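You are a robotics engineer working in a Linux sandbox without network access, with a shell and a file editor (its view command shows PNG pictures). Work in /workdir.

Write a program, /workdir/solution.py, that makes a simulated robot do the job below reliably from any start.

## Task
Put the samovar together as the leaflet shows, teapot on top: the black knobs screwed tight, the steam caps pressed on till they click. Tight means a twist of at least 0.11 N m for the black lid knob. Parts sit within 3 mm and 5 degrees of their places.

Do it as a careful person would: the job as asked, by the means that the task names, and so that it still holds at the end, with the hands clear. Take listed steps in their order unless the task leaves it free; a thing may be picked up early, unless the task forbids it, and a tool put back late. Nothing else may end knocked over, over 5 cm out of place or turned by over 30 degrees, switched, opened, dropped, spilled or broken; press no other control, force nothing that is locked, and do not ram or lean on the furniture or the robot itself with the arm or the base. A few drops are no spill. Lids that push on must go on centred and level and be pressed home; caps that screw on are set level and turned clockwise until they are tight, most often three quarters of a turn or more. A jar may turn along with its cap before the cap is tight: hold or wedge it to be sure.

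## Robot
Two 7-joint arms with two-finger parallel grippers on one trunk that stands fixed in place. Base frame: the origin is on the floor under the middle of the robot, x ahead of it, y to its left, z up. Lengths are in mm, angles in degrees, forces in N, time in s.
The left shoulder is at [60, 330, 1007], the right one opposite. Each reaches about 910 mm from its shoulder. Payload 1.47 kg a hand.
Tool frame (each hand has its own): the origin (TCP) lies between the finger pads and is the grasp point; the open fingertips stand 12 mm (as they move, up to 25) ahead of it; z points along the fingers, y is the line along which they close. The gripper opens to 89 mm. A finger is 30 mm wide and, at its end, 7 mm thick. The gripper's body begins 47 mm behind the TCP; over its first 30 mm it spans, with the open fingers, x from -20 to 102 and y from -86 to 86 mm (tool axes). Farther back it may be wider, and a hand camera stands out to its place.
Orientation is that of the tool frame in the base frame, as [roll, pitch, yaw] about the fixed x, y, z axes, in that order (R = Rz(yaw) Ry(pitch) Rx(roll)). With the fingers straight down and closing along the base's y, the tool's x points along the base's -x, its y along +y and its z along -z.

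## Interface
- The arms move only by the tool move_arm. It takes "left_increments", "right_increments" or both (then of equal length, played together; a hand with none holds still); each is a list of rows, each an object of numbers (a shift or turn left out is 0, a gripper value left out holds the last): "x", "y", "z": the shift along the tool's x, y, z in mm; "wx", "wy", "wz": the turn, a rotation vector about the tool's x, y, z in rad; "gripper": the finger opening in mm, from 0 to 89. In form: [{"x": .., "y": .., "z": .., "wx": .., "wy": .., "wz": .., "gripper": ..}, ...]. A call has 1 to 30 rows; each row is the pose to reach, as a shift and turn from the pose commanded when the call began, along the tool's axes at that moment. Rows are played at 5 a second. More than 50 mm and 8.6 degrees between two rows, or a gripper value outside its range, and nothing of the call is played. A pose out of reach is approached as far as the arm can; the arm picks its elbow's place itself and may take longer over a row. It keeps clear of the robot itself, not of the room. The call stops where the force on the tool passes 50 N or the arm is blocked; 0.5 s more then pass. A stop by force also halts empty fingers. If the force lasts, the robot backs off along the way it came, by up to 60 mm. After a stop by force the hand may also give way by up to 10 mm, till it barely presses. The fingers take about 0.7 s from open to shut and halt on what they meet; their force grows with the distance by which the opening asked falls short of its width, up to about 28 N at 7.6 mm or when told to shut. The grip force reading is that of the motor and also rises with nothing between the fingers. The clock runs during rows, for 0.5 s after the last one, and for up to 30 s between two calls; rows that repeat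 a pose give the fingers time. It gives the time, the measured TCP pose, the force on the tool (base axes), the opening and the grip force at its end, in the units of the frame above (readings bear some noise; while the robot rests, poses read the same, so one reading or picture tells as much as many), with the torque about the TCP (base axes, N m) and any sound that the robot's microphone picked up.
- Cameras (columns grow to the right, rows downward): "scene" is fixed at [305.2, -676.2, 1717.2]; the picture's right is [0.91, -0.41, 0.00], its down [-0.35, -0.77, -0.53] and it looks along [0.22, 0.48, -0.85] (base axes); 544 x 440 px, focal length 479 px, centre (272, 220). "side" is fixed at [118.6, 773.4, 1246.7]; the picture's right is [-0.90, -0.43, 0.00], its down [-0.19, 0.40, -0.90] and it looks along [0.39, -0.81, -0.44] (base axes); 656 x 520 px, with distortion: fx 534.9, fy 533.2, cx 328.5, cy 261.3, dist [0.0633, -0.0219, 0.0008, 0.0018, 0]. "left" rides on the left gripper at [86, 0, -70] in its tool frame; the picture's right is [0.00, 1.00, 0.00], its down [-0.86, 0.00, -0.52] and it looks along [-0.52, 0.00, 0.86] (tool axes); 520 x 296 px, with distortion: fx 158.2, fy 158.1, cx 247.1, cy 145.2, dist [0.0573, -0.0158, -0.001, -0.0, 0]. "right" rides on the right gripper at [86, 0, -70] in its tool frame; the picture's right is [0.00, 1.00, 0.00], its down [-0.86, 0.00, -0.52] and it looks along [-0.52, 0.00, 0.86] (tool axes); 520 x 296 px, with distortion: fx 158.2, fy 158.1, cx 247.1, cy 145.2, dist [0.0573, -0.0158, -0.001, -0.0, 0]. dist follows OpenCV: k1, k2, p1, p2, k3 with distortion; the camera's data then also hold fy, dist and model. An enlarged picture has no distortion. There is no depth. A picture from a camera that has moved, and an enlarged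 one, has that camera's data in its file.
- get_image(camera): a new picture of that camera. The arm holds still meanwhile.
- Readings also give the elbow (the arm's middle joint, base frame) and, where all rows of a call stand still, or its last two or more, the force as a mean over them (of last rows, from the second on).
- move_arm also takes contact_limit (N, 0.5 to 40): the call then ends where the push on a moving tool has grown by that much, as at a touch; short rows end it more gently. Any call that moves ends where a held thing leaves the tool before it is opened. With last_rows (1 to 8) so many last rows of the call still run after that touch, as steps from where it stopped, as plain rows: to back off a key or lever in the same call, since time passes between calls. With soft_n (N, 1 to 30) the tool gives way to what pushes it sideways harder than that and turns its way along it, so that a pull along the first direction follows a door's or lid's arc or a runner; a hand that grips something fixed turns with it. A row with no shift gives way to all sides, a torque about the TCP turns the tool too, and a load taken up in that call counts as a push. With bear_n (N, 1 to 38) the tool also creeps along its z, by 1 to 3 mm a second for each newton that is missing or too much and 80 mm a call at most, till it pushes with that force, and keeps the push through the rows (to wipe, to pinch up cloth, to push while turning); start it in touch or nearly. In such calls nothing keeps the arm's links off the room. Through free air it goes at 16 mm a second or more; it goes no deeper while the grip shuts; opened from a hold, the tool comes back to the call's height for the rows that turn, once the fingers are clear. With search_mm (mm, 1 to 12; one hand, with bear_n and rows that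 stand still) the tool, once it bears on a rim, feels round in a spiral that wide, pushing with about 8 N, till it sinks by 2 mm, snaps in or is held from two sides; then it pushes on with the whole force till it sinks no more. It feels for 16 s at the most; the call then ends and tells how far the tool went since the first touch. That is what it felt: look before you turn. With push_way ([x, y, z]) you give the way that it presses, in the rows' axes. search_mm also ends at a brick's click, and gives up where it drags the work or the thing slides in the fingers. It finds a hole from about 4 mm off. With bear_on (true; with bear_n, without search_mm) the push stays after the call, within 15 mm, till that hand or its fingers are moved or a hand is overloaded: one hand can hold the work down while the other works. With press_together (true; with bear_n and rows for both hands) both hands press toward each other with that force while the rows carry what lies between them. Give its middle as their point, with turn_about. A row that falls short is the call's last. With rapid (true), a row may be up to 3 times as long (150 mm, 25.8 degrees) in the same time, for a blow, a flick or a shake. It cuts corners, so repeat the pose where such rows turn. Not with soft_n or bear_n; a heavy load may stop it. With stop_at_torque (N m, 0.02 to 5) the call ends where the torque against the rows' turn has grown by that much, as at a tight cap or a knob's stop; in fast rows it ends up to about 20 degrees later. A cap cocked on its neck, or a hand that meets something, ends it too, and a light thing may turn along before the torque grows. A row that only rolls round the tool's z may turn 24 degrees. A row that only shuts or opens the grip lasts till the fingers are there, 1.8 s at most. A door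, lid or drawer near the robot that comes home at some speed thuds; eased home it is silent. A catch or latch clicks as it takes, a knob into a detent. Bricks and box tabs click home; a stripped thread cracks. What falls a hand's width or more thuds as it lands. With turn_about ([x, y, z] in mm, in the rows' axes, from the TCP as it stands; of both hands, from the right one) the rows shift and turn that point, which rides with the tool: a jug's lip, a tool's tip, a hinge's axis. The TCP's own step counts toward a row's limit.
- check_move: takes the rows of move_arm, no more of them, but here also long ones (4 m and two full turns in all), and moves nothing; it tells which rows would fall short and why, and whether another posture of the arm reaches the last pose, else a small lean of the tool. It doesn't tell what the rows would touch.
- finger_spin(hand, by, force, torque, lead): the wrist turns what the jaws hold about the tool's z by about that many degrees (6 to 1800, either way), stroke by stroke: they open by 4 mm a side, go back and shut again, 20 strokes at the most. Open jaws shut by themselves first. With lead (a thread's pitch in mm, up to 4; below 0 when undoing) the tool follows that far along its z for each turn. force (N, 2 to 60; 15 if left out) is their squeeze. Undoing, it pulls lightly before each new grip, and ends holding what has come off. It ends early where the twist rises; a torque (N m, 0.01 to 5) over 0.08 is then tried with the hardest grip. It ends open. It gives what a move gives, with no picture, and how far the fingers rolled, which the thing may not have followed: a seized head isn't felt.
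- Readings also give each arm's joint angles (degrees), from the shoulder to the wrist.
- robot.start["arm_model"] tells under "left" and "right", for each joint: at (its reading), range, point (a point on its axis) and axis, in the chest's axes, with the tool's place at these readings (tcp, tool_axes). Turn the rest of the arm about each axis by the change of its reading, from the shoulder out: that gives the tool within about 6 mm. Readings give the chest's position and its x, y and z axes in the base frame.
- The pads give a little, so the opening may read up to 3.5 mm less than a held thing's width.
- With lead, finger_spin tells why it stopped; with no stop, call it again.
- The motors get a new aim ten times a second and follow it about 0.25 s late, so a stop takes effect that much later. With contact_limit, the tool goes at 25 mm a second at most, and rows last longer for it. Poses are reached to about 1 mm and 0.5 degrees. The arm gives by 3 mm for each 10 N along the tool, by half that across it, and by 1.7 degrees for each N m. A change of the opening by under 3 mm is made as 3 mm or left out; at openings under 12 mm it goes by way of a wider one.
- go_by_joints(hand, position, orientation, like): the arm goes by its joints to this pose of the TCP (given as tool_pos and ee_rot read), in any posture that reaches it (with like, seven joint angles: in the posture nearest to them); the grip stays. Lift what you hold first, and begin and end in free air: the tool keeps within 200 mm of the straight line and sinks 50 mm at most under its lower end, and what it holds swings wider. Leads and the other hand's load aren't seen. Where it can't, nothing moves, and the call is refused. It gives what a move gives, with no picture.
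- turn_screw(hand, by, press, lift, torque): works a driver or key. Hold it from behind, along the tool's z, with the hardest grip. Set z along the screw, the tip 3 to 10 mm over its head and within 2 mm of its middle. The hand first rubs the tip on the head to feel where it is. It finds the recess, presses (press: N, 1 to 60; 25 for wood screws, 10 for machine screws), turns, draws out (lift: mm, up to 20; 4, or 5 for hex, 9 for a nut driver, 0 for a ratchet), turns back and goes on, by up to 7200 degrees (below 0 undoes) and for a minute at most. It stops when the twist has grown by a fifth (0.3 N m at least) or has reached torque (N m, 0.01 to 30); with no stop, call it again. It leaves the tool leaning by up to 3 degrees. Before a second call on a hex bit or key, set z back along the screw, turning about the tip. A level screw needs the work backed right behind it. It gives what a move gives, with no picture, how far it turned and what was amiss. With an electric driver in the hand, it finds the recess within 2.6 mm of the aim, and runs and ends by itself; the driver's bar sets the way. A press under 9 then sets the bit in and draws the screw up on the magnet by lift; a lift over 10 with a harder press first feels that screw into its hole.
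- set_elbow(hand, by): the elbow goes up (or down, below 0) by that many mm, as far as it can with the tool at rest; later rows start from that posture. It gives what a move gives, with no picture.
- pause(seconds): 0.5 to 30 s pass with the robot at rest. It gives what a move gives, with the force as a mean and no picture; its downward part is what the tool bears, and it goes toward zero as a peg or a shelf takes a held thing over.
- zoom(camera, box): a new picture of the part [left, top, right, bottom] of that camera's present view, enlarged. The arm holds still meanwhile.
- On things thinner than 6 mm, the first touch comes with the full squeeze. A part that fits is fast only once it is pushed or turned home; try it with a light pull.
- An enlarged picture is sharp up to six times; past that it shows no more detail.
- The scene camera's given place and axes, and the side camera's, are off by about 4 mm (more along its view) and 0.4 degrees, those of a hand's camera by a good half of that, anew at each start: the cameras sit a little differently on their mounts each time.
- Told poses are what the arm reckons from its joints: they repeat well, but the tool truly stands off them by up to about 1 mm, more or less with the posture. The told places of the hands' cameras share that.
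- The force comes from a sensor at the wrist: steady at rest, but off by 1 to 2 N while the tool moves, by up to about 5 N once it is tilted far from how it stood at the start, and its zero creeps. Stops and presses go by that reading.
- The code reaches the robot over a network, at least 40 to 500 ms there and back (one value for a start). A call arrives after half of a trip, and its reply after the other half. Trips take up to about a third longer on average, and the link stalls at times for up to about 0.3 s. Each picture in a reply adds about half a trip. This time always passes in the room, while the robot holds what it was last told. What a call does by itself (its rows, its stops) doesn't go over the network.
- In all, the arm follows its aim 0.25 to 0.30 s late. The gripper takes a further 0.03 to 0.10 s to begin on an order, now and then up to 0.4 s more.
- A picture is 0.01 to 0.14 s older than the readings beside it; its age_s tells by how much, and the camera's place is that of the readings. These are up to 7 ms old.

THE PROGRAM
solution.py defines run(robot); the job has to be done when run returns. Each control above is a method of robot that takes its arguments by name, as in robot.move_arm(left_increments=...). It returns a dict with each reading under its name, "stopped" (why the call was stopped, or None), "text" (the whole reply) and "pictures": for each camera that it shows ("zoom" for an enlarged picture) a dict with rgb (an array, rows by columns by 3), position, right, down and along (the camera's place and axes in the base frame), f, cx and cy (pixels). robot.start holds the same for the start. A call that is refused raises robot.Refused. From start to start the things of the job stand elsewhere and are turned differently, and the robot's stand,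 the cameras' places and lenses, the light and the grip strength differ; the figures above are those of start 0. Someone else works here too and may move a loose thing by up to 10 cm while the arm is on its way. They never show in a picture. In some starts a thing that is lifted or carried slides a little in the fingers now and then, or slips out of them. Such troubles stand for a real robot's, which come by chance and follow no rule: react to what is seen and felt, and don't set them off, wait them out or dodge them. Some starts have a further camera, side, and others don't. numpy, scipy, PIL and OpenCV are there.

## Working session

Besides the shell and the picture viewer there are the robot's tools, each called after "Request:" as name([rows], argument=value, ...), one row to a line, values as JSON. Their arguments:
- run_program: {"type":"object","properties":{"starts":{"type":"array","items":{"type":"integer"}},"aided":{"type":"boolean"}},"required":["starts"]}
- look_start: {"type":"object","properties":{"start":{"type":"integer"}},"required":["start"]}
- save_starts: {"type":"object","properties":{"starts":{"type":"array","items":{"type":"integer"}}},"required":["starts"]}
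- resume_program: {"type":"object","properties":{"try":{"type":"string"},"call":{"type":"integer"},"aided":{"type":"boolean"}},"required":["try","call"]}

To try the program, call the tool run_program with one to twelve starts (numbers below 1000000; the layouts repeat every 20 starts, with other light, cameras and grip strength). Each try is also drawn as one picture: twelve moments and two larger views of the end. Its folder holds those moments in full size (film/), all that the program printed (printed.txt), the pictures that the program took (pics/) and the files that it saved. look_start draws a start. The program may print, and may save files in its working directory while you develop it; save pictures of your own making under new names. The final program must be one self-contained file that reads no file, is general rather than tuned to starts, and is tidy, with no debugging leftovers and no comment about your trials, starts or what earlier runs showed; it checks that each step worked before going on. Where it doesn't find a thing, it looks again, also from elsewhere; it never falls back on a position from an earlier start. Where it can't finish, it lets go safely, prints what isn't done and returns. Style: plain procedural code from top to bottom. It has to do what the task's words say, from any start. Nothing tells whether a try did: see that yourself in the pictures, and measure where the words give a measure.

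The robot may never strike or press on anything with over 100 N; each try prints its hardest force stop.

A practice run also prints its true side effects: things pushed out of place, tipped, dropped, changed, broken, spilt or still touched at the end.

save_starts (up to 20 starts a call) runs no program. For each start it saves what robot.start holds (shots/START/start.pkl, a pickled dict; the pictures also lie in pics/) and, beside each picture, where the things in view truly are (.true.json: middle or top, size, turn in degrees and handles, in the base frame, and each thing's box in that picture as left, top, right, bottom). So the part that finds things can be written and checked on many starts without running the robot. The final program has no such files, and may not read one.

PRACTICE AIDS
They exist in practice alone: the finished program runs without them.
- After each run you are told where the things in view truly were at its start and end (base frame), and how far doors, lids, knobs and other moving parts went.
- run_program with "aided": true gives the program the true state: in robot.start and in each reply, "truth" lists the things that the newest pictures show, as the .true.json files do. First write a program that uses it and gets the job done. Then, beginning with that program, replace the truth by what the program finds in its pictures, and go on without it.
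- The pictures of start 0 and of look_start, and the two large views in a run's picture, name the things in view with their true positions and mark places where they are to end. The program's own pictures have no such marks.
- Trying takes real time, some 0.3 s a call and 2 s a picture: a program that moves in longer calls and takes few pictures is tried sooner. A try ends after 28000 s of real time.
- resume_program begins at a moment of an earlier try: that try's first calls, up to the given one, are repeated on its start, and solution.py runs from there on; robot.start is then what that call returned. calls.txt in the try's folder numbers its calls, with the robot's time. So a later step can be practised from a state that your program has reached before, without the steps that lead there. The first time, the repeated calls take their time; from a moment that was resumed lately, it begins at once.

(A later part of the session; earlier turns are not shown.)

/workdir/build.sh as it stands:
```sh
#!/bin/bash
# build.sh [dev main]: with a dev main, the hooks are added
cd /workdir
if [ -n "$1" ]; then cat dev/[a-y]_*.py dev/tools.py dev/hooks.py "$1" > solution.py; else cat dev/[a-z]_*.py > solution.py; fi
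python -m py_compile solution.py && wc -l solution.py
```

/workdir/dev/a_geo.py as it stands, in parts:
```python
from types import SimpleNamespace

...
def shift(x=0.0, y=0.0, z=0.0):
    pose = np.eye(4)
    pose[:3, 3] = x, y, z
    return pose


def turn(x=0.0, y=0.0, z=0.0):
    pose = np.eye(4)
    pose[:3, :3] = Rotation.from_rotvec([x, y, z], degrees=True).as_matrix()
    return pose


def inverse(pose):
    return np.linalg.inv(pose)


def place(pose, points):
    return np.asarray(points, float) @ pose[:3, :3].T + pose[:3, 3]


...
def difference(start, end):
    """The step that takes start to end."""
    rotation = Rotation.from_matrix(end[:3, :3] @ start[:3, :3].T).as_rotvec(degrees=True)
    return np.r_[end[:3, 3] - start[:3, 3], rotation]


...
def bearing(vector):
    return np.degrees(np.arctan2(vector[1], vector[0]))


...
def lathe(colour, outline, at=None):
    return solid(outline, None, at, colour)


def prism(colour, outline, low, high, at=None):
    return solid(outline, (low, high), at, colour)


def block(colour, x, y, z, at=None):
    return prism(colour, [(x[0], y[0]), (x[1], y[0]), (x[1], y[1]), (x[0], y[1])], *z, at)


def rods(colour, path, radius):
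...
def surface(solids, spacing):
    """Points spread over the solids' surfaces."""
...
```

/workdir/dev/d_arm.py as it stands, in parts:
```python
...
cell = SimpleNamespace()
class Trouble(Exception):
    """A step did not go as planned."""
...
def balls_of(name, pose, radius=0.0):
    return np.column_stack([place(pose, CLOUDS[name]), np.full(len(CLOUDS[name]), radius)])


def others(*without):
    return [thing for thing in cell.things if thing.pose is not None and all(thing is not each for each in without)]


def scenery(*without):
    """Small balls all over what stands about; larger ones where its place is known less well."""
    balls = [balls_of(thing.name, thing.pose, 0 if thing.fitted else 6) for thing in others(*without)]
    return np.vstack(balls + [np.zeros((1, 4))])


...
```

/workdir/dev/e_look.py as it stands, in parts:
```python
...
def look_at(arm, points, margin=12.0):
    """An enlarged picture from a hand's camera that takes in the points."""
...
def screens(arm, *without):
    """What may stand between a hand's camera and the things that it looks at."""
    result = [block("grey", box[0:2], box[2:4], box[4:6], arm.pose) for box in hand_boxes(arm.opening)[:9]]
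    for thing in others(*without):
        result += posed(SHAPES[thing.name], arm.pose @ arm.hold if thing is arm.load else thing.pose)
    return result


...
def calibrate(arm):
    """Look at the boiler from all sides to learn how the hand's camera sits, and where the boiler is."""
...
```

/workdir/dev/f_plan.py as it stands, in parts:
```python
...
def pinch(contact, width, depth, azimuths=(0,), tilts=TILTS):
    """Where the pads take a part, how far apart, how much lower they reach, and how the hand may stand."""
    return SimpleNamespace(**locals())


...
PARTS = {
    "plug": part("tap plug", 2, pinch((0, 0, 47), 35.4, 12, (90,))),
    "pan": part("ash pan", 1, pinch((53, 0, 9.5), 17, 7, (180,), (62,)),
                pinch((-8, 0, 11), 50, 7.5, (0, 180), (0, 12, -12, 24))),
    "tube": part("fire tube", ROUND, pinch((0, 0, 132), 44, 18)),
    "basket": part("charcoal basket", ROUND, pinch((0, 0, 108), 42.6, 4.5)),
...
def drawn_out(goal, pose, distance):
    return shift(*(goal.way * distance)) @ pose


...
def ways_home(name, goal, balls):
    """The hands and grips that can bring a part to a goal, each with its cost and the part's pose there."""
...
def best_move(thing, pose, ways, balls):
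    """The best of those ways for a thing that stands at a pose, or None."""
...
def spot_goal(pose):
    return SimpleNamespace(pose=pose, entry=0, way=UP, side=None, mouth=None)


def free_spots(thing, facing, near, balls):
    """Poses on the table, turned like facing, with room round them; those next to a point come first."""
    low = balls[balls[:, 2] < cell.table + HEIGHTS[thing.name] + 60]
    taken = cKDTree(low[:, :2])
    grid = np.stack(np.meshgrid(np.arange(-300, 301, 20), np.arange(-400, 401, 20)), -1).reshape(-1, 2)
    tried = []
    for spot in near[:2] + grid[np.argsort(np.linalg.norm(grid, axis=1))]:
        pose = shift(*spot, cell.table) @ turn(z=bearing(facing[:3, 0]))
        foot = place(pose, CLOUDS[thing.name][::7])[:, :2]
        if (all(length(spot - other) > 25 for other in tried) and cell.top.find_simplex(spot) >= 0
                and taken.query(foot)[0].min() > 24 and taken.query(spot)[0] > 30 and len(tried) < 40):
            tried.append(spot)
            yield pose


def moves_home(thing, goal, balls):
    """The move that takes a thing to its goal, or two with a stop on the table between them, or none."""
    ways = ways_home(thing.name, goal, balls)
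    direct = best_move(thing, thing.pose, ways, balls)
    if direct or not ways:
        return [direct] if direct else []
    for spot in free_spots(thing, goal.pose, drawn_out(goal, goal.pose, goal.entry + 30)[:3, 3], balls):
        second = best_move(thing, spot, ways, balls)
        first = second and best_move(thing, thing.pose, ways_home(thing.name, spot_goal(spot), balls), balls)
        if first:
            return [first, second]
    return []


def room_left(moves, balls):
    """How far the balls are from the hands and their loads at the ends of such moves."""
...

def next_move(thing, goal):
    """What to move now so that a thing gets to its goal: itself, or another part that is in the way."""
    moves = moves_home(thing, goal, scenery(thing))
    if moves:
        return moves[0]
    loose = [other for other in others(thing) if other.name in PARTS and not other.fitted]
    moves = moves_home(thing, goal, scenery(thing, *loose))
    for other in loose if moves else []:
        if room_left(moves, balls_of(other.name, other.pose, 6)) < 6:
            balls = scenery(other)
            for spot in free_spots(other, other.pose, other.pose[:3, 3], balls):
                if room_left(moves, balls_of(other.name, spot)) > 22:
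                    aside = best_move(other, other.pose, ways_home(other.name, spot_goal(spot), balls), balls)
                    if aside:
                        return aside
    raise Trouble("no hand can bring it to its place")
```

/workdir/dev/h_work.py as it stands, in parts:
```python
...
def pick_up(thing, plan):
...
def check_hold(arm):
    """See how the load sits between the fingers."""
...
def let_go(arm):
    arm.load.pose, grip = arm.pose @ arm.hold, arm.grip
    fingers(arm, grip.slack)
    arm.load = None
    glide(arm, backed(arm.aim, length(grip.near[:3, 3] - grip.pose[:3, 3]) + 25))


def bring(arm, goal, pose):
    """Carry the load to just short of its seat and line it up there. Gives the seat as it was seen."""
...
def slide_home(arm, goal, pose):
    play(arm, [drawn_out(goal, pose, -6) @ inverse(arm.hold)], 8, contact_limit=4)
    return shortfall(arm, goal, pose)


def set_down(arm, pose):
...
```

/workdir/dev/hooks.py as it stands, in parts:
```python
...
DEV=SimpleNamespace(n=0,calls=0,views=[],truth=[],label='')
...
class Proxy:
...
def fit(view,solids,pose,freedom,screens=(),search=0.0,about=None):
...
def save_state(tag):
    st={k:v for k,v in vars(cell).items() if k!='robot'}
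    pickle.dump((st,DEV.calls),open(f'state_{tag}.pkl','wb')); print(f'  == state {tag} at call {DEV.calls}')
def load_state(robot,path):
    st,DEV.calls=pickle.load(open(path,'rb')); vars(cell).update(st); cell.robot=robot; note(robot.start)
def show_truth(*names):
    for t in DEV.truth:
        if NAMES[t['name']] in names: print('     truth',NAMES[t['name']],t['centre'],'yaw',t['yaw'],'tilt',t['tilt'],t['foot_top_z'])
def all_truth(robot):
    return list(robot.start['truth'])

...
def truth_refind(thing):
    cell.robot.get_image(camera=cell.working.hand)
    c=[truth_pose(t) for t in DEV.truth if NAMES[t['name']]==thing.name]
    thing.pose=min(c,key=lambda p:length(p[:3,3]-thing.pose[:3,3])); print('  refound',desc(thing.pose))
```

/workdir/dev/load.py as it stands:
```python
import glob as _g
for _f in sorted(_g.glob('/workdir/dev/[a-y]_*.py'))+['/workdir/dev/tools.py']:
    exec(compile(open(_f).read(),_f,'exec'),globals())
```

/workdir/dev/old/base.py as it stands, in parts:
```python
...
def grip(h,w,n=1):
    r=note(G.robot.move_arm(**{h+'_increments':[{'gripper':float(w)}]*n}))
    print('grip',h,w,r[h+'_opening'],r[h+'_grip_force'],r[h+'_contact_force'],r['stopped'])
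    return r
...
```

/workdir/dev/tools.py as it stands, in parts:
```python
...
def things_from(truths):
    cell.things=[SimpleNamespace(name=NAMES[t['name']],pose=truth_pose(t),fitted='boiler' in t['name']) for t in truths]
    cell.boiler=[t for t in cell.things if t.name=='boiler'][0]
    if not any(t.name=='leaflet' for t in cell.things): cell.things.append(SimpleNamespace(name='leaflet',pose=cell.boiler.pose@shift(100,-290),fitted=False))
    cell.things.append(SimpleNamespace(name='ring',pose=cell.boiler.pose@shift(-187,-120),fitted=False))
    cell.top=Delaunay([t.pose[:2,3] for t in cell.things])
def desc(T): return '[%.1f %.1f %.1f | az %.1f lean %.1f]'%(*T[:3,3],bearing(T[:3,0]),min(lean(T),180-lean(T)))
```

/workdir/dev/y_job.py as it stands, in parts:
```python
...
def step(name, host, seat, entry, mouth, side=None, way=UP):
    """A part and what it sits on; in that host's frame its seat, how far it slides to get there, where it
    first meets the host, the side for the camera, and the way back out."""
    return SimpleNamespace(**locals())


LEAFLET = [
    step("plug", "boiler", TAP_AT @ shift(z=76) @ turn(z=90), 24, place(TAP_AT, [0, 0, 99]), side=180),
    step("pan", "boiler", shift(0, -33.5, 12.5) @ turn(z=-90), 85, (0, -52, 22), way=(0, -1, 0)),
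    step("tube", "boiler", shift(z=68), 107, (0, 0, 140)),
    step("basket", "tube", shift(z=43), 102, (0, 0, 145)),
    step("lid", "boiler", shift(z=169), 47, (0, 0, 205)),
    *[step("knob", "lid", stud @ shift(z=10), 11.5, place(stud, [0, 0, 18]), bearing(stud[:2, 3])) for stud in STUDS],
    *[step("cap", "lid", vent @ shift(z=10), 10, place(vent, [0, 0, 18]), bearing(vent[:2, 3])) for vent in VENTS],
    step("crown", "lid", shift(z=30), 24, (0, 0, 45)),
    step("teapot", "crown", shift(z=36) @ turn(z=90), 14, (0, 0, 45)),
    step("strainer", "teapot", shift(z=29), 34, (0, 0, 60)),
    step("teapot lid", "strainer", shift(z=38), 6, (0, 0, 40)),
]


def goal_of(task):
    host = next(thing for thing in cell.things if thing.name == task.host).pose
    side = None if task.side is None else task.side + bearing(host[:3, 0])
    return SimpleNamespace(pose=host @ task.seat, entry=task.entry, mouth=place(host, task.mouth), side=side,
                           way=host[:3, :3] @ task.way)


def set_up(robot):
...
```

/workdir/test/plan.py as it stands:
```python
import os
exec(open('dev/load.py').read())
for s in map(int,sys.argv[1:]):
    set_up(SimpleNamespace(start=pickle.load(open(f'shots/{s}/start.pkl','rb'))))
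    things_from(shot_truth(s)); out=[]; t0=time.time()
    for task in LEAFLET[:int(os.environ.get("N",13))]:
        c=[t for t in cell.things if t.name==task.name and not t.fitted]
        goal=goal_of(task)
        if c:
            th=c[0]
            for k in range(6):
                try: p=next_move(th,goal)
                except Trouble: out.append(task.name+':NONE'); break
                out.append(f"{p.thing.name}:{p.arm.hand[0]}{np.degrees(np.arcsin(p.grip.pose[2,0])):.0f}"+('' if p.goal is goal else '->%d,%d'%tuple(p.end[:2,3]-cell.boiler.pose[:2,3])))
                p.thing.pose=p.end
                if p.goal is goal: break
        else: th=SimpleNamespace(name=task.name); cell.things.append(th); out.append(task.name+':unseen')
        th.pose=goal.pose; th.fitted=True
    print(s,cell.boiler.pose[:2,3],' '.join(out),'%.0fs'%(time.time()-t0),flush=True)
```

View /workdir/pics/m.png

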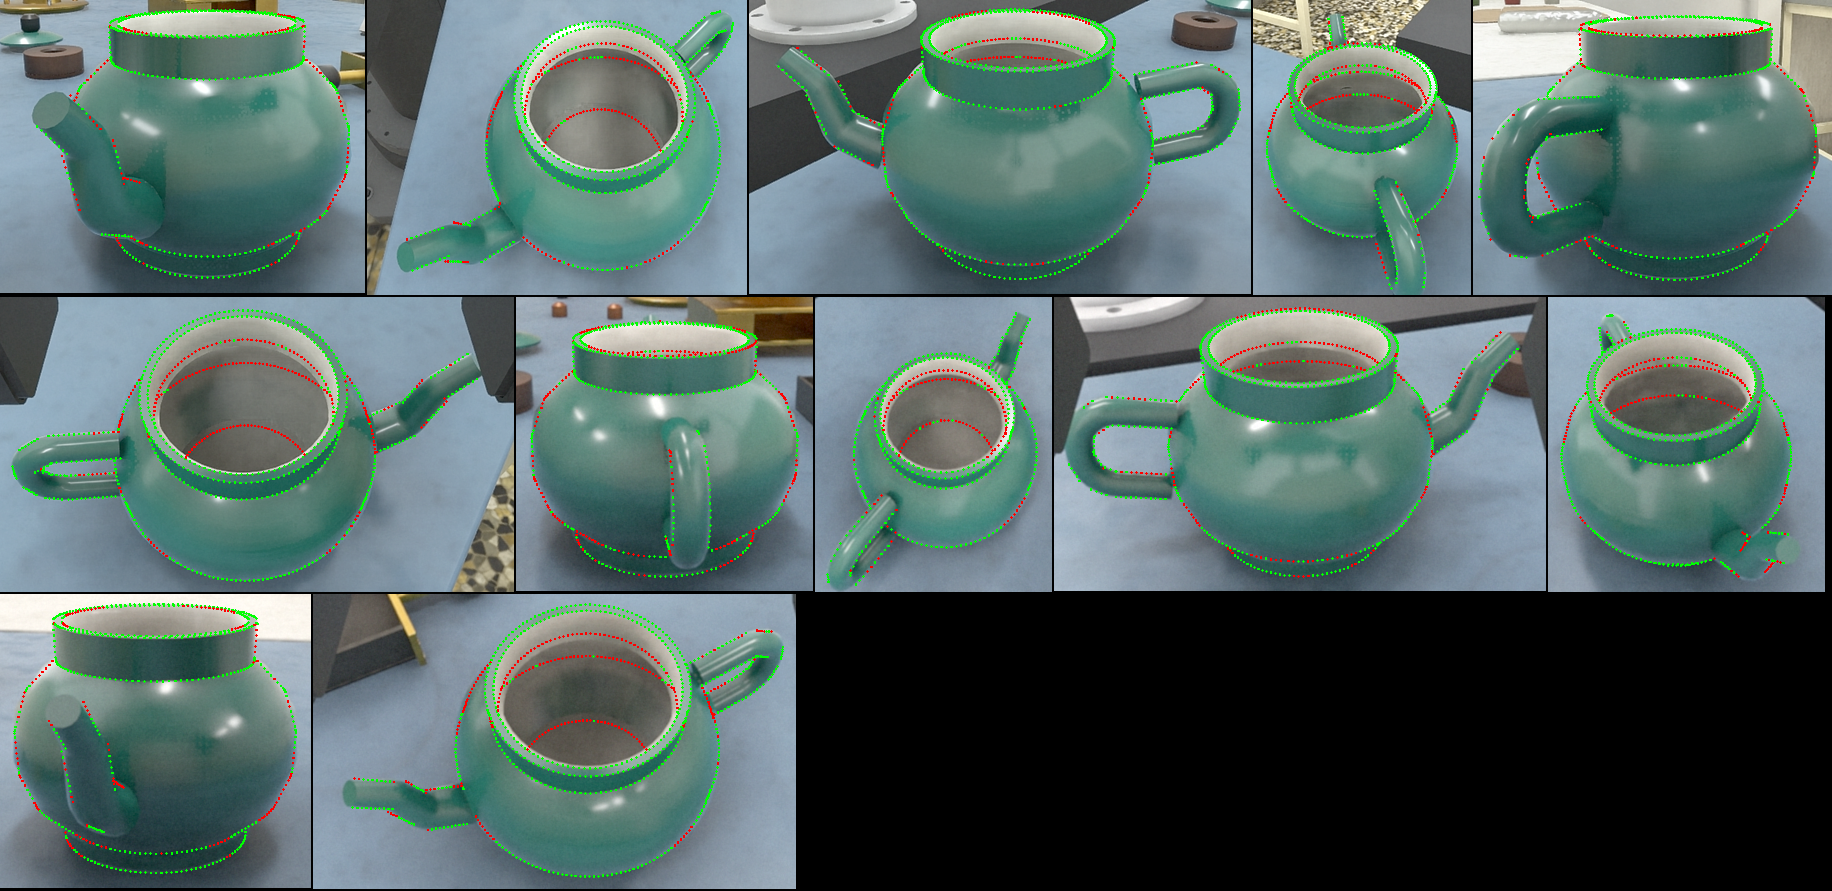

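```bash
cd /workdir && cat > dev/b_parts.py <<'E'


# ---------------------------------------------------------------- the parts; z = 0 is where each stands

ALONG_X = turn(y=90)
UPRIGHT_XZ = turn(x=90)

TAP_AT = shift(-107.9, 0, 0)
STUDS = [shift(0, 48, 0), shift(0, -48, 0)]
VENTS = [shift(48, 0, 0), shift(-48, 0, 0)]

BOILER = [
    lathe("brass", [(0, 36.5), (42, 36.5), (29, 45.5), (29, 58.5), (48, 65), (62.5, 79), (71.3, 99), (72, 120),
                    (70.5, 145), (63.8, 171), (65, 172), (65, 175), (61.3, 175), (60.4, 172), (67, 145), (67, 99),
                    (62, 85), (48, 73), (35, 70), (24.5, 70), (24.5, 100), (28.5, 109.7), (25.9, 109.7), (22.4, 103),
                    (22.4, 70), (0, 70)]),
    lathe("brass", [(0, 67.5), (8, 67.5), (11.9, 71.4), (11.9, 99.4), (8.9, 99.4), (7.3, 97.8), (7.3, 75.2),
                    (0, 75.2)], TAP_AT),
    *rods("brass", [(-74, 0, 85.5), (-97, 0, 85.5)], 6.9),
    *rods("brass", [(-119, 0, 85.5), (-133, 0, 84.5), (-138.6, 0, 78.3), (-141, 0, 61)], 4.9),
    block("brass", (-54.3, 54.3), (-54.3, 54.3), (32.6, 36.5)),
    block("brass", (-54.3, 54.3), (-54.3, 54.3), (9.5, 12.6)),
    block("brass", (-52.8, -25.9), (-52.8, 52.8), (12.6, 32.6)),
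    block("brass", (25.9, 52.8), (-52.8, 52.8), (12.6, 32.6)),
    *[item for side in (90, -90) for item in rods("brown", [(-21, side, 149), (21, side, 149)], 7)],
]

SHAPES = {
    "boiler": BOILER,
    "plug": [lathe("brass", [(0, 0), (5.6, 0), (6.9, 1.3), (6.9, 24), (11, 24), (11, 26.8), (5, 29), (0, 29)]),
             prism("black", [(-4.5, 28.6), (4.5, 28.6), (16.6, 37.6), (18, 49.8), (9, 57.8), (-9, 57.8), (-18, 49.8),
                             (-16.6, 37.6)], -4.9, 4.9, UPRIGHT_XZ)],
    "pan": [block("black", (-63.8, 18.4), (-25.3, 25.3), (0, 2.1)),
            block("black", (-63.8, 18.4), (-25.3, -23.4), (2.1, 18.2)),
            block("black", (-63.8, 18.4), (23.4, 25.3), (2.1, 18.2)),
            block("black", (-63.8, -61.5), (-23.4, 23.4), (2.1, 18.2)),
            block("brass", (18.4, 21.3), (-29.8, 29.8), (0, 18.7)),
            *rods("brass", [(21.3, 0, 9.6), (43.4, 0, 9.6)], 3.7),
            lathe("black", [(0, 43.4), (5.8, 43.4), (8.2, 46.6), (8.2, 61.4), (5.6, 64.3), (0, 64.3)],
                  shift(z=9.6) @ ALONG_X)],
    "tube": [lathe("copper", [(20.6, 0), (21.85, 0), (21.85, 145), (20.6, 145)])],
    "basket": [lathe("black", [(0, 0), (15.8, 0), (18.6, 3), (18.6, 100.2), (21.4, 100.2), (21.4, 112.1),
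                               (16.8, 112.1), (16.8, 3), (0, 3)])],
    "lid": [lathe("brass", [(55, 0), (57.4, 0), (57.4, 7), (65.9, 7), (65.9, 9), (48, 10.5), (26.9, 11), (25.9, 30),
                            (22.3, 30), (22.3, 8.3), (55, 7)]),
            *[lathe("steel", [(0, 10), (3, 10), (3, 19.8), (1.9, 21.2), (0, 21.2)], at) for at in STUDS],
            *[lathe("brass", [(0, 10), (4, 10), (4, 17.9), (2.9, 19.1), (0, 19.1)], at) for at in VENTS]],
    "knob": [lathe("black", [(0, 0), (6.9, 0), (6.9, 10.8), (11.5, 13.8), (11.5, 23.8), (8, 26.8), (0, 26.8)])],
    "cap": [lathe("copper", [(0, 0), (8, 0), (8, 11.7), (3.7, 14.8), (0, 14.8)])],
    "crown": [lathe("brass", [(22.3, 0), (25.9, 0), (25.9, 28), (35.7, 35.6), (42.5, 49.9), (38.9, 49.9),
                              (30.9, 40.9), (30.9, 36), (22.3, 36)])],
    "teapot": [lathe("green", [(0, 0), (28.8, 0), (28.8, 6.2), (37.6, 14.2), (41.2, 24), (41.1, 33), (37, 43.8),
                               (27.5, 52.9), (27.5, 62.9), (25.2, 62.9), (25.2, 49), (0, 49)]),
               *rods("green", [(42, 0, 25), (54.2, 0, 32.7)], 6),
               *rods("green", [(54.2, 0, 32.7), (58.6, 0, 47.1)], 4.9),
               *rods("green", [(58.6, 0, 47.1), (67.6, 0, 57)], 3.7),
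               *rods("green", [(-36, 0, 45.6), (-55.9, 0, 49.7), (-63.5, 0, 45.2), (-65.5, 0, 37), (-63.7, 0, 29.6),
                               (-58.6, 0, 25.9), (-43, 0, 22)], 3.8)],
    "strainer": [lathe("steel", [(0, 0), (19, 0), (23.2, 4.9), (23.2, 33.9), (26.45, 33.9), (26.45, 43.9),
                                 (21.8, 43.9), (21, 5), (0, 2)])],
    "teapot lid": [lathe("green", [(0, 0), (19.2, 0), (20.5, 6.8), (26.4, 6.8), (26.4, 8.8), (18, 11), (5.1, 13.5),
                                   (0, 13.5)]),
                   lathe("black", [(0, 13.5), (5.1, 13.5), (7.95, 17.7), (7.95, 26.7), (5, 29.7), (0, 29.7)])],
    "ring": [lathe("brown", [(7, 0), (21, 0), (21, 16), (7, 16)])],
    "leaflet": [prism("paper", [(0, 0), (193, 0), (135, 265)], -210, 210, UPRIGHT_XZ)],
}

CLOUDS = {name: surface(solids, 12 if name == "leaflet" else 5) for name, solids in SHAPES.items()}
HEIGHTS = {name: cloud[:, 2].max() for name, cloud in CLOUDS.items()}
E
python - <<'E'
import re
s=open('dev/y_job.py').read()
a=s.index('LEAFLET = ['); b=s.index('def goal_of')
s=s[:a]+'''LEAFLET = [
    step("plug", "boiler", TAP_AT @ shift(z=76) @ turn(z=90), 24, place(TAP_AT, [0, 0, 99]), side=180),
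    step("pan", "boiler", shift(0, -34.4, 12.6) @ turn(z=-90), 84, (0, -53, 22), way=(0, -1, 0)),
    step("tube", "boiler", shift(z=70), 105, (0, 0, 140)),
    step("basket", "tube", shift(z=45), 100, (0, 0, 145)),
    step("lid", "boiler", shift(z=168), 59, (0, 0, 215)),
    *[step("knob", "lid", stud @ shift(z=10.5), 11, place(stud, [0, 0, 18]), bearing(stud[:2, 3])) for stud in STUDS],
    *[step("cap", "lid", vent @ shift(z=10.5), 9, place(vent, [0, 0, 18]), bearing(vent[:2, 3])) for vent in VENTS],
    step("crown", "lid", shift(z=30), 29, (0, 0, 50)),
    step("teapot", "crown", shift(z=36) @ turn(z=90), 14, (0, 0, 45)),
    step("strainer", "teapot", shift(z=29), 34, (0, 0, 60)),
    step("teapot lid", "strainer", shift(z=37), 7, (0, 0, 40)),
]


'''+s[b:]
open('dev/y_job.py','w').write(s)
s=open('dev/f_plan.py').read()
s=s.replace('pinch((53, 0, 9.5), 17, 7,','pinch((54, 0, 9.6), 16.5, 7,').replace('(-8, 0, 11), 50,','(-8, 0, 11), 50.6,').replace('47), 35.4,','47), 35.7,')
open('dev/f_plan.py','w').write(s)
E
export OMP_NUM_THREADS=1; (python test/plan.py 0 2 4 6 8 10 12 14 16 18 > /tmp/a.txt & python test/plan.py 1 3 5 7 9 11 13 15 17 19 > /tmp/b.txt; wait); sort -n /tmp/a.txt /tmp/b.txt
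```

```text
0 [644.7 -60. ] plug:l0 pan:r0->0,-168 pan:r62 tube:l32 basket:l40 lid:r24 knob:r8 knob:r0 cap:l24 cap:l-8 crown:l24 teapot:r16 strainer:r8 teapot lid:r24 26s
1 [544.7 -60. ] plug:r-8 teapot:r0->-138,-313 pan:r-12->0,-168 pan:r62 tube:l16 basket:l8 lid:r0 knob:l0 knob:r0 cap:r0 cap:l-8 crown:l8 teapot:r0 strainer:r8 teapot lid:l16 41s
2 [494.7  40. ] plug:r0 strainer:r0->-54,-428 pan:r62 tube:l-8 basket:l8 lid:l0 knob:r0 knob:l-8 cap:l-8 cap:l-8 crown:l0 teapot:l0 strainer:r8 teapot lid:l0 36s
3 [494.7 -60. ] plug:r0 pan:r12->0,-208 pan:r62 tube:l8 basket:l8 lid:r0 knob:l0 knob:l8 cap:l8 cap:l-8 crown:l0 teapot:r8 strainer:r-8 teapot lid:r-8 38s
4 [544.7  90. ] plug:r0 pan:r-12->0,-168 pan:r62 tube:l0 basket:l8 lid:l0 knob:l0 knob:l0 cap:l-8 cap:r-8 crown:l0 teapot:r16 strainer:l8 teapot lid:l-24 37s
5 [544.7 -10. ] plug:r0 pan:r0->-220,151 pan:r62 tube:l8 basket:l-8 lid:r0 knob:l0 knob:l8 cap:r8 cap:l-16 crown:l0 teapot:r8 strainer:r8 teapot lid:l16 36s
6 [544.7  40. ] plug:r0 pan:r0->20,-188 pan:r62 tube:l0 basket:l8 lid:l0 knob:l0 knob:l0 cap:l0 cap:l-8 crown:l0 teapot:r8 strainer:r8 teapot lid:l8 33s
7 [444.7 -10. ] plug:l0 teapot lid:l0->-88,-204 pan:r-12->0,-168 pan:r62 tube:l0 basket:l8 lid:r0 knob:r0 knob:l0 cap:r-8 cap:r-8 crown:l-8 teapot:r-8 strainer:l8 teapot lid:l0 37s
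8 [544.7 -10. ] plug:l0 strainer:r-8->-103,-79 pan:r62 tube:l8 basket:l16 lid:r0 knob:r0 knob:l8 cap:r16 cap:r-8 crown:l0 teapot:r8 strainer:l-8 teapot lid:r8 35s
9 [ 594.7 -110. ] plug:r-8 pan:NONE tube:l24 basket:r24 lid:r0 knob:r8 knob:r16 cap:r16 cap:l-8 crown:l24 teapot:r8 strainer:r8 teapot lid:r-16 29s
10 [494.7 -60. ] plug:l0 pan:r-12->20,-168 pan:r62 tube:r8 basket:r8 lid:r0 knob:l0 knob:l8 cap:r-8 cap:l-8 crown:l0 teapot:r0 strainer:r-8 teapot lid:r0 31s
11 [444.7 -60. ] plug:l-8 pan:r-12->0,-168 pan:r62 tube:l0 basket:r8 lid:l-8 knob:r0 knob:r0 cap:l0 cap:l-8 crown:l0 teapot:r0 strainer:r8 teapot lid:r-8 31s
12 [444.7 -10. ] plug:r0 pan:r-12->0,-168 pan:r62 tube:l-8 basket:l-8 lid:l0 knob:l-8 knob:r0 cap:r-8 cap:l-8 crown:l0 teapot:l0 strainer:r8 teapot lid:r0 33s
13 [594.7  40. ] plug:r0 teapot:r0->-185,92 pan:r12->-80,-168 pan:r62 tube:l32 basket:l16 lid:l0 knob:l0 knob:r0 cap:l8 cap:l-8 crown:l16 teapot:l8 strainer:r8 teapot lid:l16 46s
14 [594.7 -60. ] plug:l8 strainer:r0->-158,-204 teapot lid:r0->-108,-136 pan:r24->-20,-188 pan:r62 tube:r16 basket:l24 lid:r0 knob:r8 knob:r8 cap:l16 cap:l-8 crown:l16 teapot:r8 strainer:r8 teapot lid:r16 32s
15 [494.7 -60. ] plug:l0 pan:r-12->0,-168 pan:r62 tube:l8 basket:r8 lid:l0 knob:r8 knob:l8 cap:r-8 cap:l-8 crown:l0 teapot:l8 strainer:r-8 teapot lid:r0 31s
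16 [594.7 -60. ] plug:r0 teapot:r0->-158,-256 pan:NONE tube:r8 basket:r24 lid:l16 knob:r8 knob:r0 cap:r8 cap:l-8 crown:l16 teapot:r8 strainer:r8 teapot lid:r16 33s
17 [444.7  40. ] plug:l0 strainer:r-16->-81,-364 pan:r62 tube:l0 basket:l8 lid:r8 knob:r0 knob:r8 cap:l-8 cap:r-8 crown:l0 teapot:l0 strainer:r-8 teapot lid:l0 34s
18 [544.7  90. ] plug:r0 strainer:r0->-121,-90 pan:r-12->0,-168 pan:r62 tube:l-24 basket:l8 lid:l0 knob:l0 knob:l-16 cap:l-8 cap:l-8 crown:l0 teapot:l0 strainer:l-8 teapot lid:l-8 35s
19 [544.7  40. ] plug:r0 teapot lid:l0->-97,-188 pan:NONE tube:l0 basket:l8 lid:l0 knob:l0 knob:l0 cap:l0 cap:l-8 crown:l0 teapot:r8 strainer:r8 teapot lid:l8 35s
```

```bash
cd /workdir && python - <<'E'
s=open('dev/f_plan.py').read()
a=s.index('def next_move')
s=s[:a]+'''def move_aside(thing, moves):
    """A move that takes a thing out of the way of those moves, or None."""
    balls = scenery(thing)
    spots = (spot for spot in free_spots(thing, thing.pose, thing.pose[:3, 3], balls)
             if room_left(moves, balls_of(thing.name, spot)) > 28)
    for spot in islice(spots, 12):
        move = best_move(thing, thing.pose, ways_home(thing.name, spot_goal(spot), balls), balls)
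        if move:
            return move
    return None


def next_move(thing, goal):
    """What to move now so that a thing gets to its goal: itself, or another part that is in the way."""
    moves = moves_home(thing, goal, scenery(thing))
    if moves:
        return moves[0]
    loose = [other for other in others(thing) if other.name in PARTS and not other.fitted]
    moves = moves_home(thing, goal, scenery(thing, *loose))
    gaps = [room_left(moves, balls_of(other.name, other.pose, 6)) if moves else np.inf for other in loose]
    for index in np.argsort(gaps):
        aside = gaps[index] < 20 and move_aside(loose[index], moves)
        if aside:
            return aside
    raise Trouble("no hand can bring it to its place")
'''
s=s.replace(''' and taken.query(spot)[0] > 30 and len(tried) < 40):''',''' and taken.query(spot)[0] > 30):''')
s=s.replace('''    for spot in free_spots(thing, goal.pose, drawn_out(goal, goal.pose, goal.entry + 30)[:3, 3], balls):
''','''    for spot in islice(free_spots(thing, goal.pose, drawn_out(goal, goal.pose, goal.entry + 30)[:3, 3], balls), 40):
''')
open('dev/f_plan.py','w').write(s)
s=open('dev/a_geo.py').read()
s=s.replace('from types import','from itertools import islice\nfrom types import')
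open('dev/a_geo.py','w').write(s)
E
cat > test/m3.py <<'E'
import traceback
FROM=None; UPTO=6
def run(robot):
    robot=Proxy(robot)
    try:
        if FROM: load_state(robot,FROM[0]); first=FROM[1]
        else:
            first=0; set_up(robot); things_from(all_truth(robot)); print([t.name for t in cell.things])
            cell.working=cell.arms['left']
            for h in ('right','left'):
                m=cell.arms[h].mount; calibrate(cell.arms[h]); print('calibrated',h,difference(m,cell.arms[h].mount),desc(cell.boiler.pose))
            save_state('cal')
        for i,task in list(enumerate(LEAFLET))[first:UPTO]:
            thing=[t for t in cell.things if t.name==task.name and not t.fitted][0]; goal=goal_of(task)
            while 1:
                plan=next_move(thing,goal); DEV.label=plan.thing.name
                arm=plan.arm; print('STEP',plan.thing.name,arm.hand,desc(plan.start@plan.grip.pose),desc(plan.end@plan.grip.pose))
                try: pick_up(plan.thing,plan); show_truth(task.name)
                except Trouble as e:
                    if 'where it was' not in str(e): raise
                    truth_refind(plan.thing); continue
                check_hold(arm)
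                if plan.goal is goal: break
                set_down(arm,plan.end)
            pose=bring(arm,goal,plan.end); show_truth(task.name); cell.dev=(goal,pose); save_state(f'{i}b')
            short=slide_home(arm,goal,pose); print('  short',short,desc(arm.pose@arm.hold),'goal',desc(pose))
            check_hold(arm); show_truth(task.name); save_state(f'{i}c')
            if i==5: break
            let_go(arm); thing.fitted=True
            v=look_at(arm,place(thing.pose,CLOUDS[thing.name])); show_truth(task.name,'boiler')
            p,s=fit(v,SHAPES[thing.name],thing.pose,(2,2,2,1,1,2),screens(arm,thing),5)
            print('  in boiler frame',desc(inverse(cell.boiler.pose)@p))
            thing.pose=shift(*thing.pose[:3,3]-goal.pose[:3,3])@goal.pose
            save_state(i)
    except Exception: traceback.print_exc(file=sys.stdout)
    pickle.dump(DEV.views,open('views.pkl','wb'))
E
./build.sh test/m3.py; export OMP_NUM_THREADS=1; N=2 python test/plan.py 9 16 19 13 14
```

```text
1249 solution.py
9 [ 594.7 -110. ] plug:r-8 teapot:r-8->-36,139 pan:r62 11s
16 [594.7 -60. ] plug:r0 strainer:r-16->-143,-214 pan:r-12->0,-168 pan:r62 5s
19 [544.7  40. ] plug:r0 teapot lid:l0->-97,-188 pan:NONE 5s
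13 [594.7  40. ] plug:r0 strainer:r-8->-115,-68 pan:r12->0,-208 pan:r62 11s
14 [594.7 -60. ] plug:l8 teapot lid:r0->-108,-136 pan:r24->20,-188 pan:r62 4s
```

Request:
run_program(starts=[4], aided=true)

```text
start 4: the program ran to its end; ended at 270 s after 142 calls; force stops 0; side effects: sv knob0 is still touched; picture: runs/012_start4/film.png
truly, at the start (base frame, mm): ash pan middle [549.0, -111.0, 749.0], turned -62.0 degrees; samovar tap plug middle [317.0, 35.0, 769.0], turned 50.0 degrees; copper fire tube middle [604.0, 305.0, 812.0], turned -66.0 degrees; charcoal basket middle [604.0, 226.0, 796.0], turned 1.0 degrees; brass samovar lid middle [395.0, 288.0, 755.0], turned 93.0 degrees; brass teapot crown middle [486.0, 505.0, 765.0], turned -2.0 degrees; green teapot middle [502.0, -341.0, 771.0], turned -153.0 degrees; tea strainer middle [328.0, -179.0, 762.0], turned 160.0 degrees; green teapot lid middle [689.0, 116.0, 755.0], turned -114.0 degrees; black lid knob middle [573.0, 405.0, 753.0], turned 10.0 degrees; black lid knob middle [297.0, -82.0, 753.0], turned -18.0 degrees; copper steam cap middle [327.0, 434.0, 748.0], turned 135.0 degrees; copper steam cap middle [341.0, 145.0, 748.0], turned 19.0 degrees; brass samovar boiler middle [508.0, 90.0, 827.0], turned -90.0 degrees
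truly, at the end (base frame, mm): ash pan middle [546.0, 55.0, 762.0], turned -90.0 degrees; samovar tap plug middle [437.0, 90.0, 845.0], turned 89.0 degrees; copper fire tube middle [546.0, 90.0, 882.0], turned 0.0 degrees; charcoal basket middle [545.0, 90.0, 911.0], turned -15.0 degrees; brass samovar lid middle [546.0, 90.0, 923.0], turned 90.0 degrees; brass teapot crown middle [486.0, 505.0, 765.0], turned -2.0 degrees; green teapot middle [502.0, -341.0, 771.0], turned -153.0 degrees; tea strainer middle [328.0, -179.0, 762.0], turned 160.0 degrees; green teapot lid middle [689.0, 116.0, 755.0], turned -114.0 degrees; black lid knob middle [546.0, 138.0, 936.0], turned 90.0 degrees; black lid knob middle [297.0, -82.0, 753.0], turned -18.0 degrees; copper steam cap middle [327.0, 434.0, 748.0], turned 135.0 degrees; copper steam cap middle [341.0, 145.0, 748.0], turned 19.0 degrees; brass samovar boiler middle [508.0, 90.0, 827.0], turned -90.0 degrees
] T[0.01, 0.04, -0.01] o53.1 g21.7 stopped in row 9 (left hand): touch 
  short -0.2911732745134259 [545.5 90.3 907.9 | az 0.0 lean 0.1] goal [545.4 90.1 908.2 | az 0.1 lean 0.0]
  fit30 #125 check_hold lid share 0.83 d[ 0.03  0.   -0.17  0.03  0.03 -0.06] -> [545.5 90.3 907.8 | az -0.0 lean 0.1]
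     truth lid [545.0, 90.0, 923.0] yaw 90.0 tilt 0 [908.0, 938.0]
  == state 4c at call 125
    #126 t246 move_arm left n2 {} p[546.1, 90.3, 945.0] F[0.13, -0.03, -0.63] T[0.01, 0.01, -0.01] o58.9 g0.1  
     truth lid [545.0, 90.0, 923.0] yaw 90.0 tilt 0 [908.0, 938.0]
     truth boiler [508.0, 90.0, 827.0] yaw -90.0 tilt 0 [740.0, 915.0]
  fit31 #128 run lid share 0.87 d[ 0.09 -0.03 -0.27  0.01 -0.17 -0.08] -> [545.6 90.2 907.5 | az -0.1 lean 0.1]
  in boiler frame [0.5 0.2 167.3 | az -0.2 lean 0.1]
  == state 4 at call 128
STEP knob left [573.0 405.0 774.4 | az 10.0 lean 0.0] [545.4 138.3 952.7 | az 90.1 lean 0.0]
  fit32 #131 locate knob share 0.88 d[-0.01 -0.39 -0.21  0.    0.    0.  ] -> [573.0 404.6 739.8 | az 10.0 lean 0.0]
    #133 t259 move_arm left n2 {'contact_limit': 3} p[572.7, 405.0, 774.1] F[0.1, -0.2, -0.2] T[0.03, 0.02, -0.01] o38.9 g0.0  
    #134 t260 move_arm left n2 {} p[572.7, 405.0, 774.1] F[0.14, 0.03, -0.2] T[0.02, 0.0, -0.01] o22.9 g22.1  
     truth knob [573.0, 405.0, 753.0] yaw 10.0 tilt 0 [740.0, 767.0]
     truth knob [297.0, -82.0, 753.0] yaw -18.0 tilt 0 [740.0, 767.0]
  fit33 #136 check_hold knob share 0.80 d[-0.4  -0.17 -0.46  0.05  0.17 -0.  ] -> [572.7 404.9 769.2 | az 10.0 lean 0.2]
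  fit34 #138 check_hold knob share 0.73 d[-0.02  0.21  0.38 -0.23 -0.06  0.  ] -> [546.7 138.3 944.3 | az 90.3 lean 0.3]
  fit35 #139 sight knob share 0.73 d[-0.09 -0.22 -0.17  0.    0.    0.  ] -> [545.3 138.0 925.6 | az 0.0 lean 0.0]
     truth knob [547.0, 139.0, 958.0] yaw 90.0 tilt 0 [945.0, 972.0]
     truth knob [297.0, -82.0, 753.0] yaw -18.0 tilt 0 [740.0, 767.0]
  == state 5b at call 140
    #141 t269 move_arm left n3 {'contact_limit': 4} p[545.9, 138.0, 956.3] F[-0.1, 0.1, -0.2] T[0.09, 0.0, -0.02] o22.9 g21.9 stopped in row 3 (left hand): touch 
  short 3.7999030768049806 [546.1 138.1 921.9 | az 90.2 lean 0.3] goal [545.3 138.0 918.1 | az 90.1 lean 0.0]
  fit36 #142 check_hold knob share 0.67 d[ 0.14 -0.1   0.12 -0.43 -0.26  0.02] -> [546.2 138.0 922.0 | az 90.2 lean 0.8]
     truth knob [546.0, 138.0, 936.0] yaw 90.0 tilt 0 [922.0, 949.0]
     truth knob [297.0, -82.0, 753.0] yaw -18.0 tilt 0 [740.0, 767.0]
  == state 5c at call 142
```

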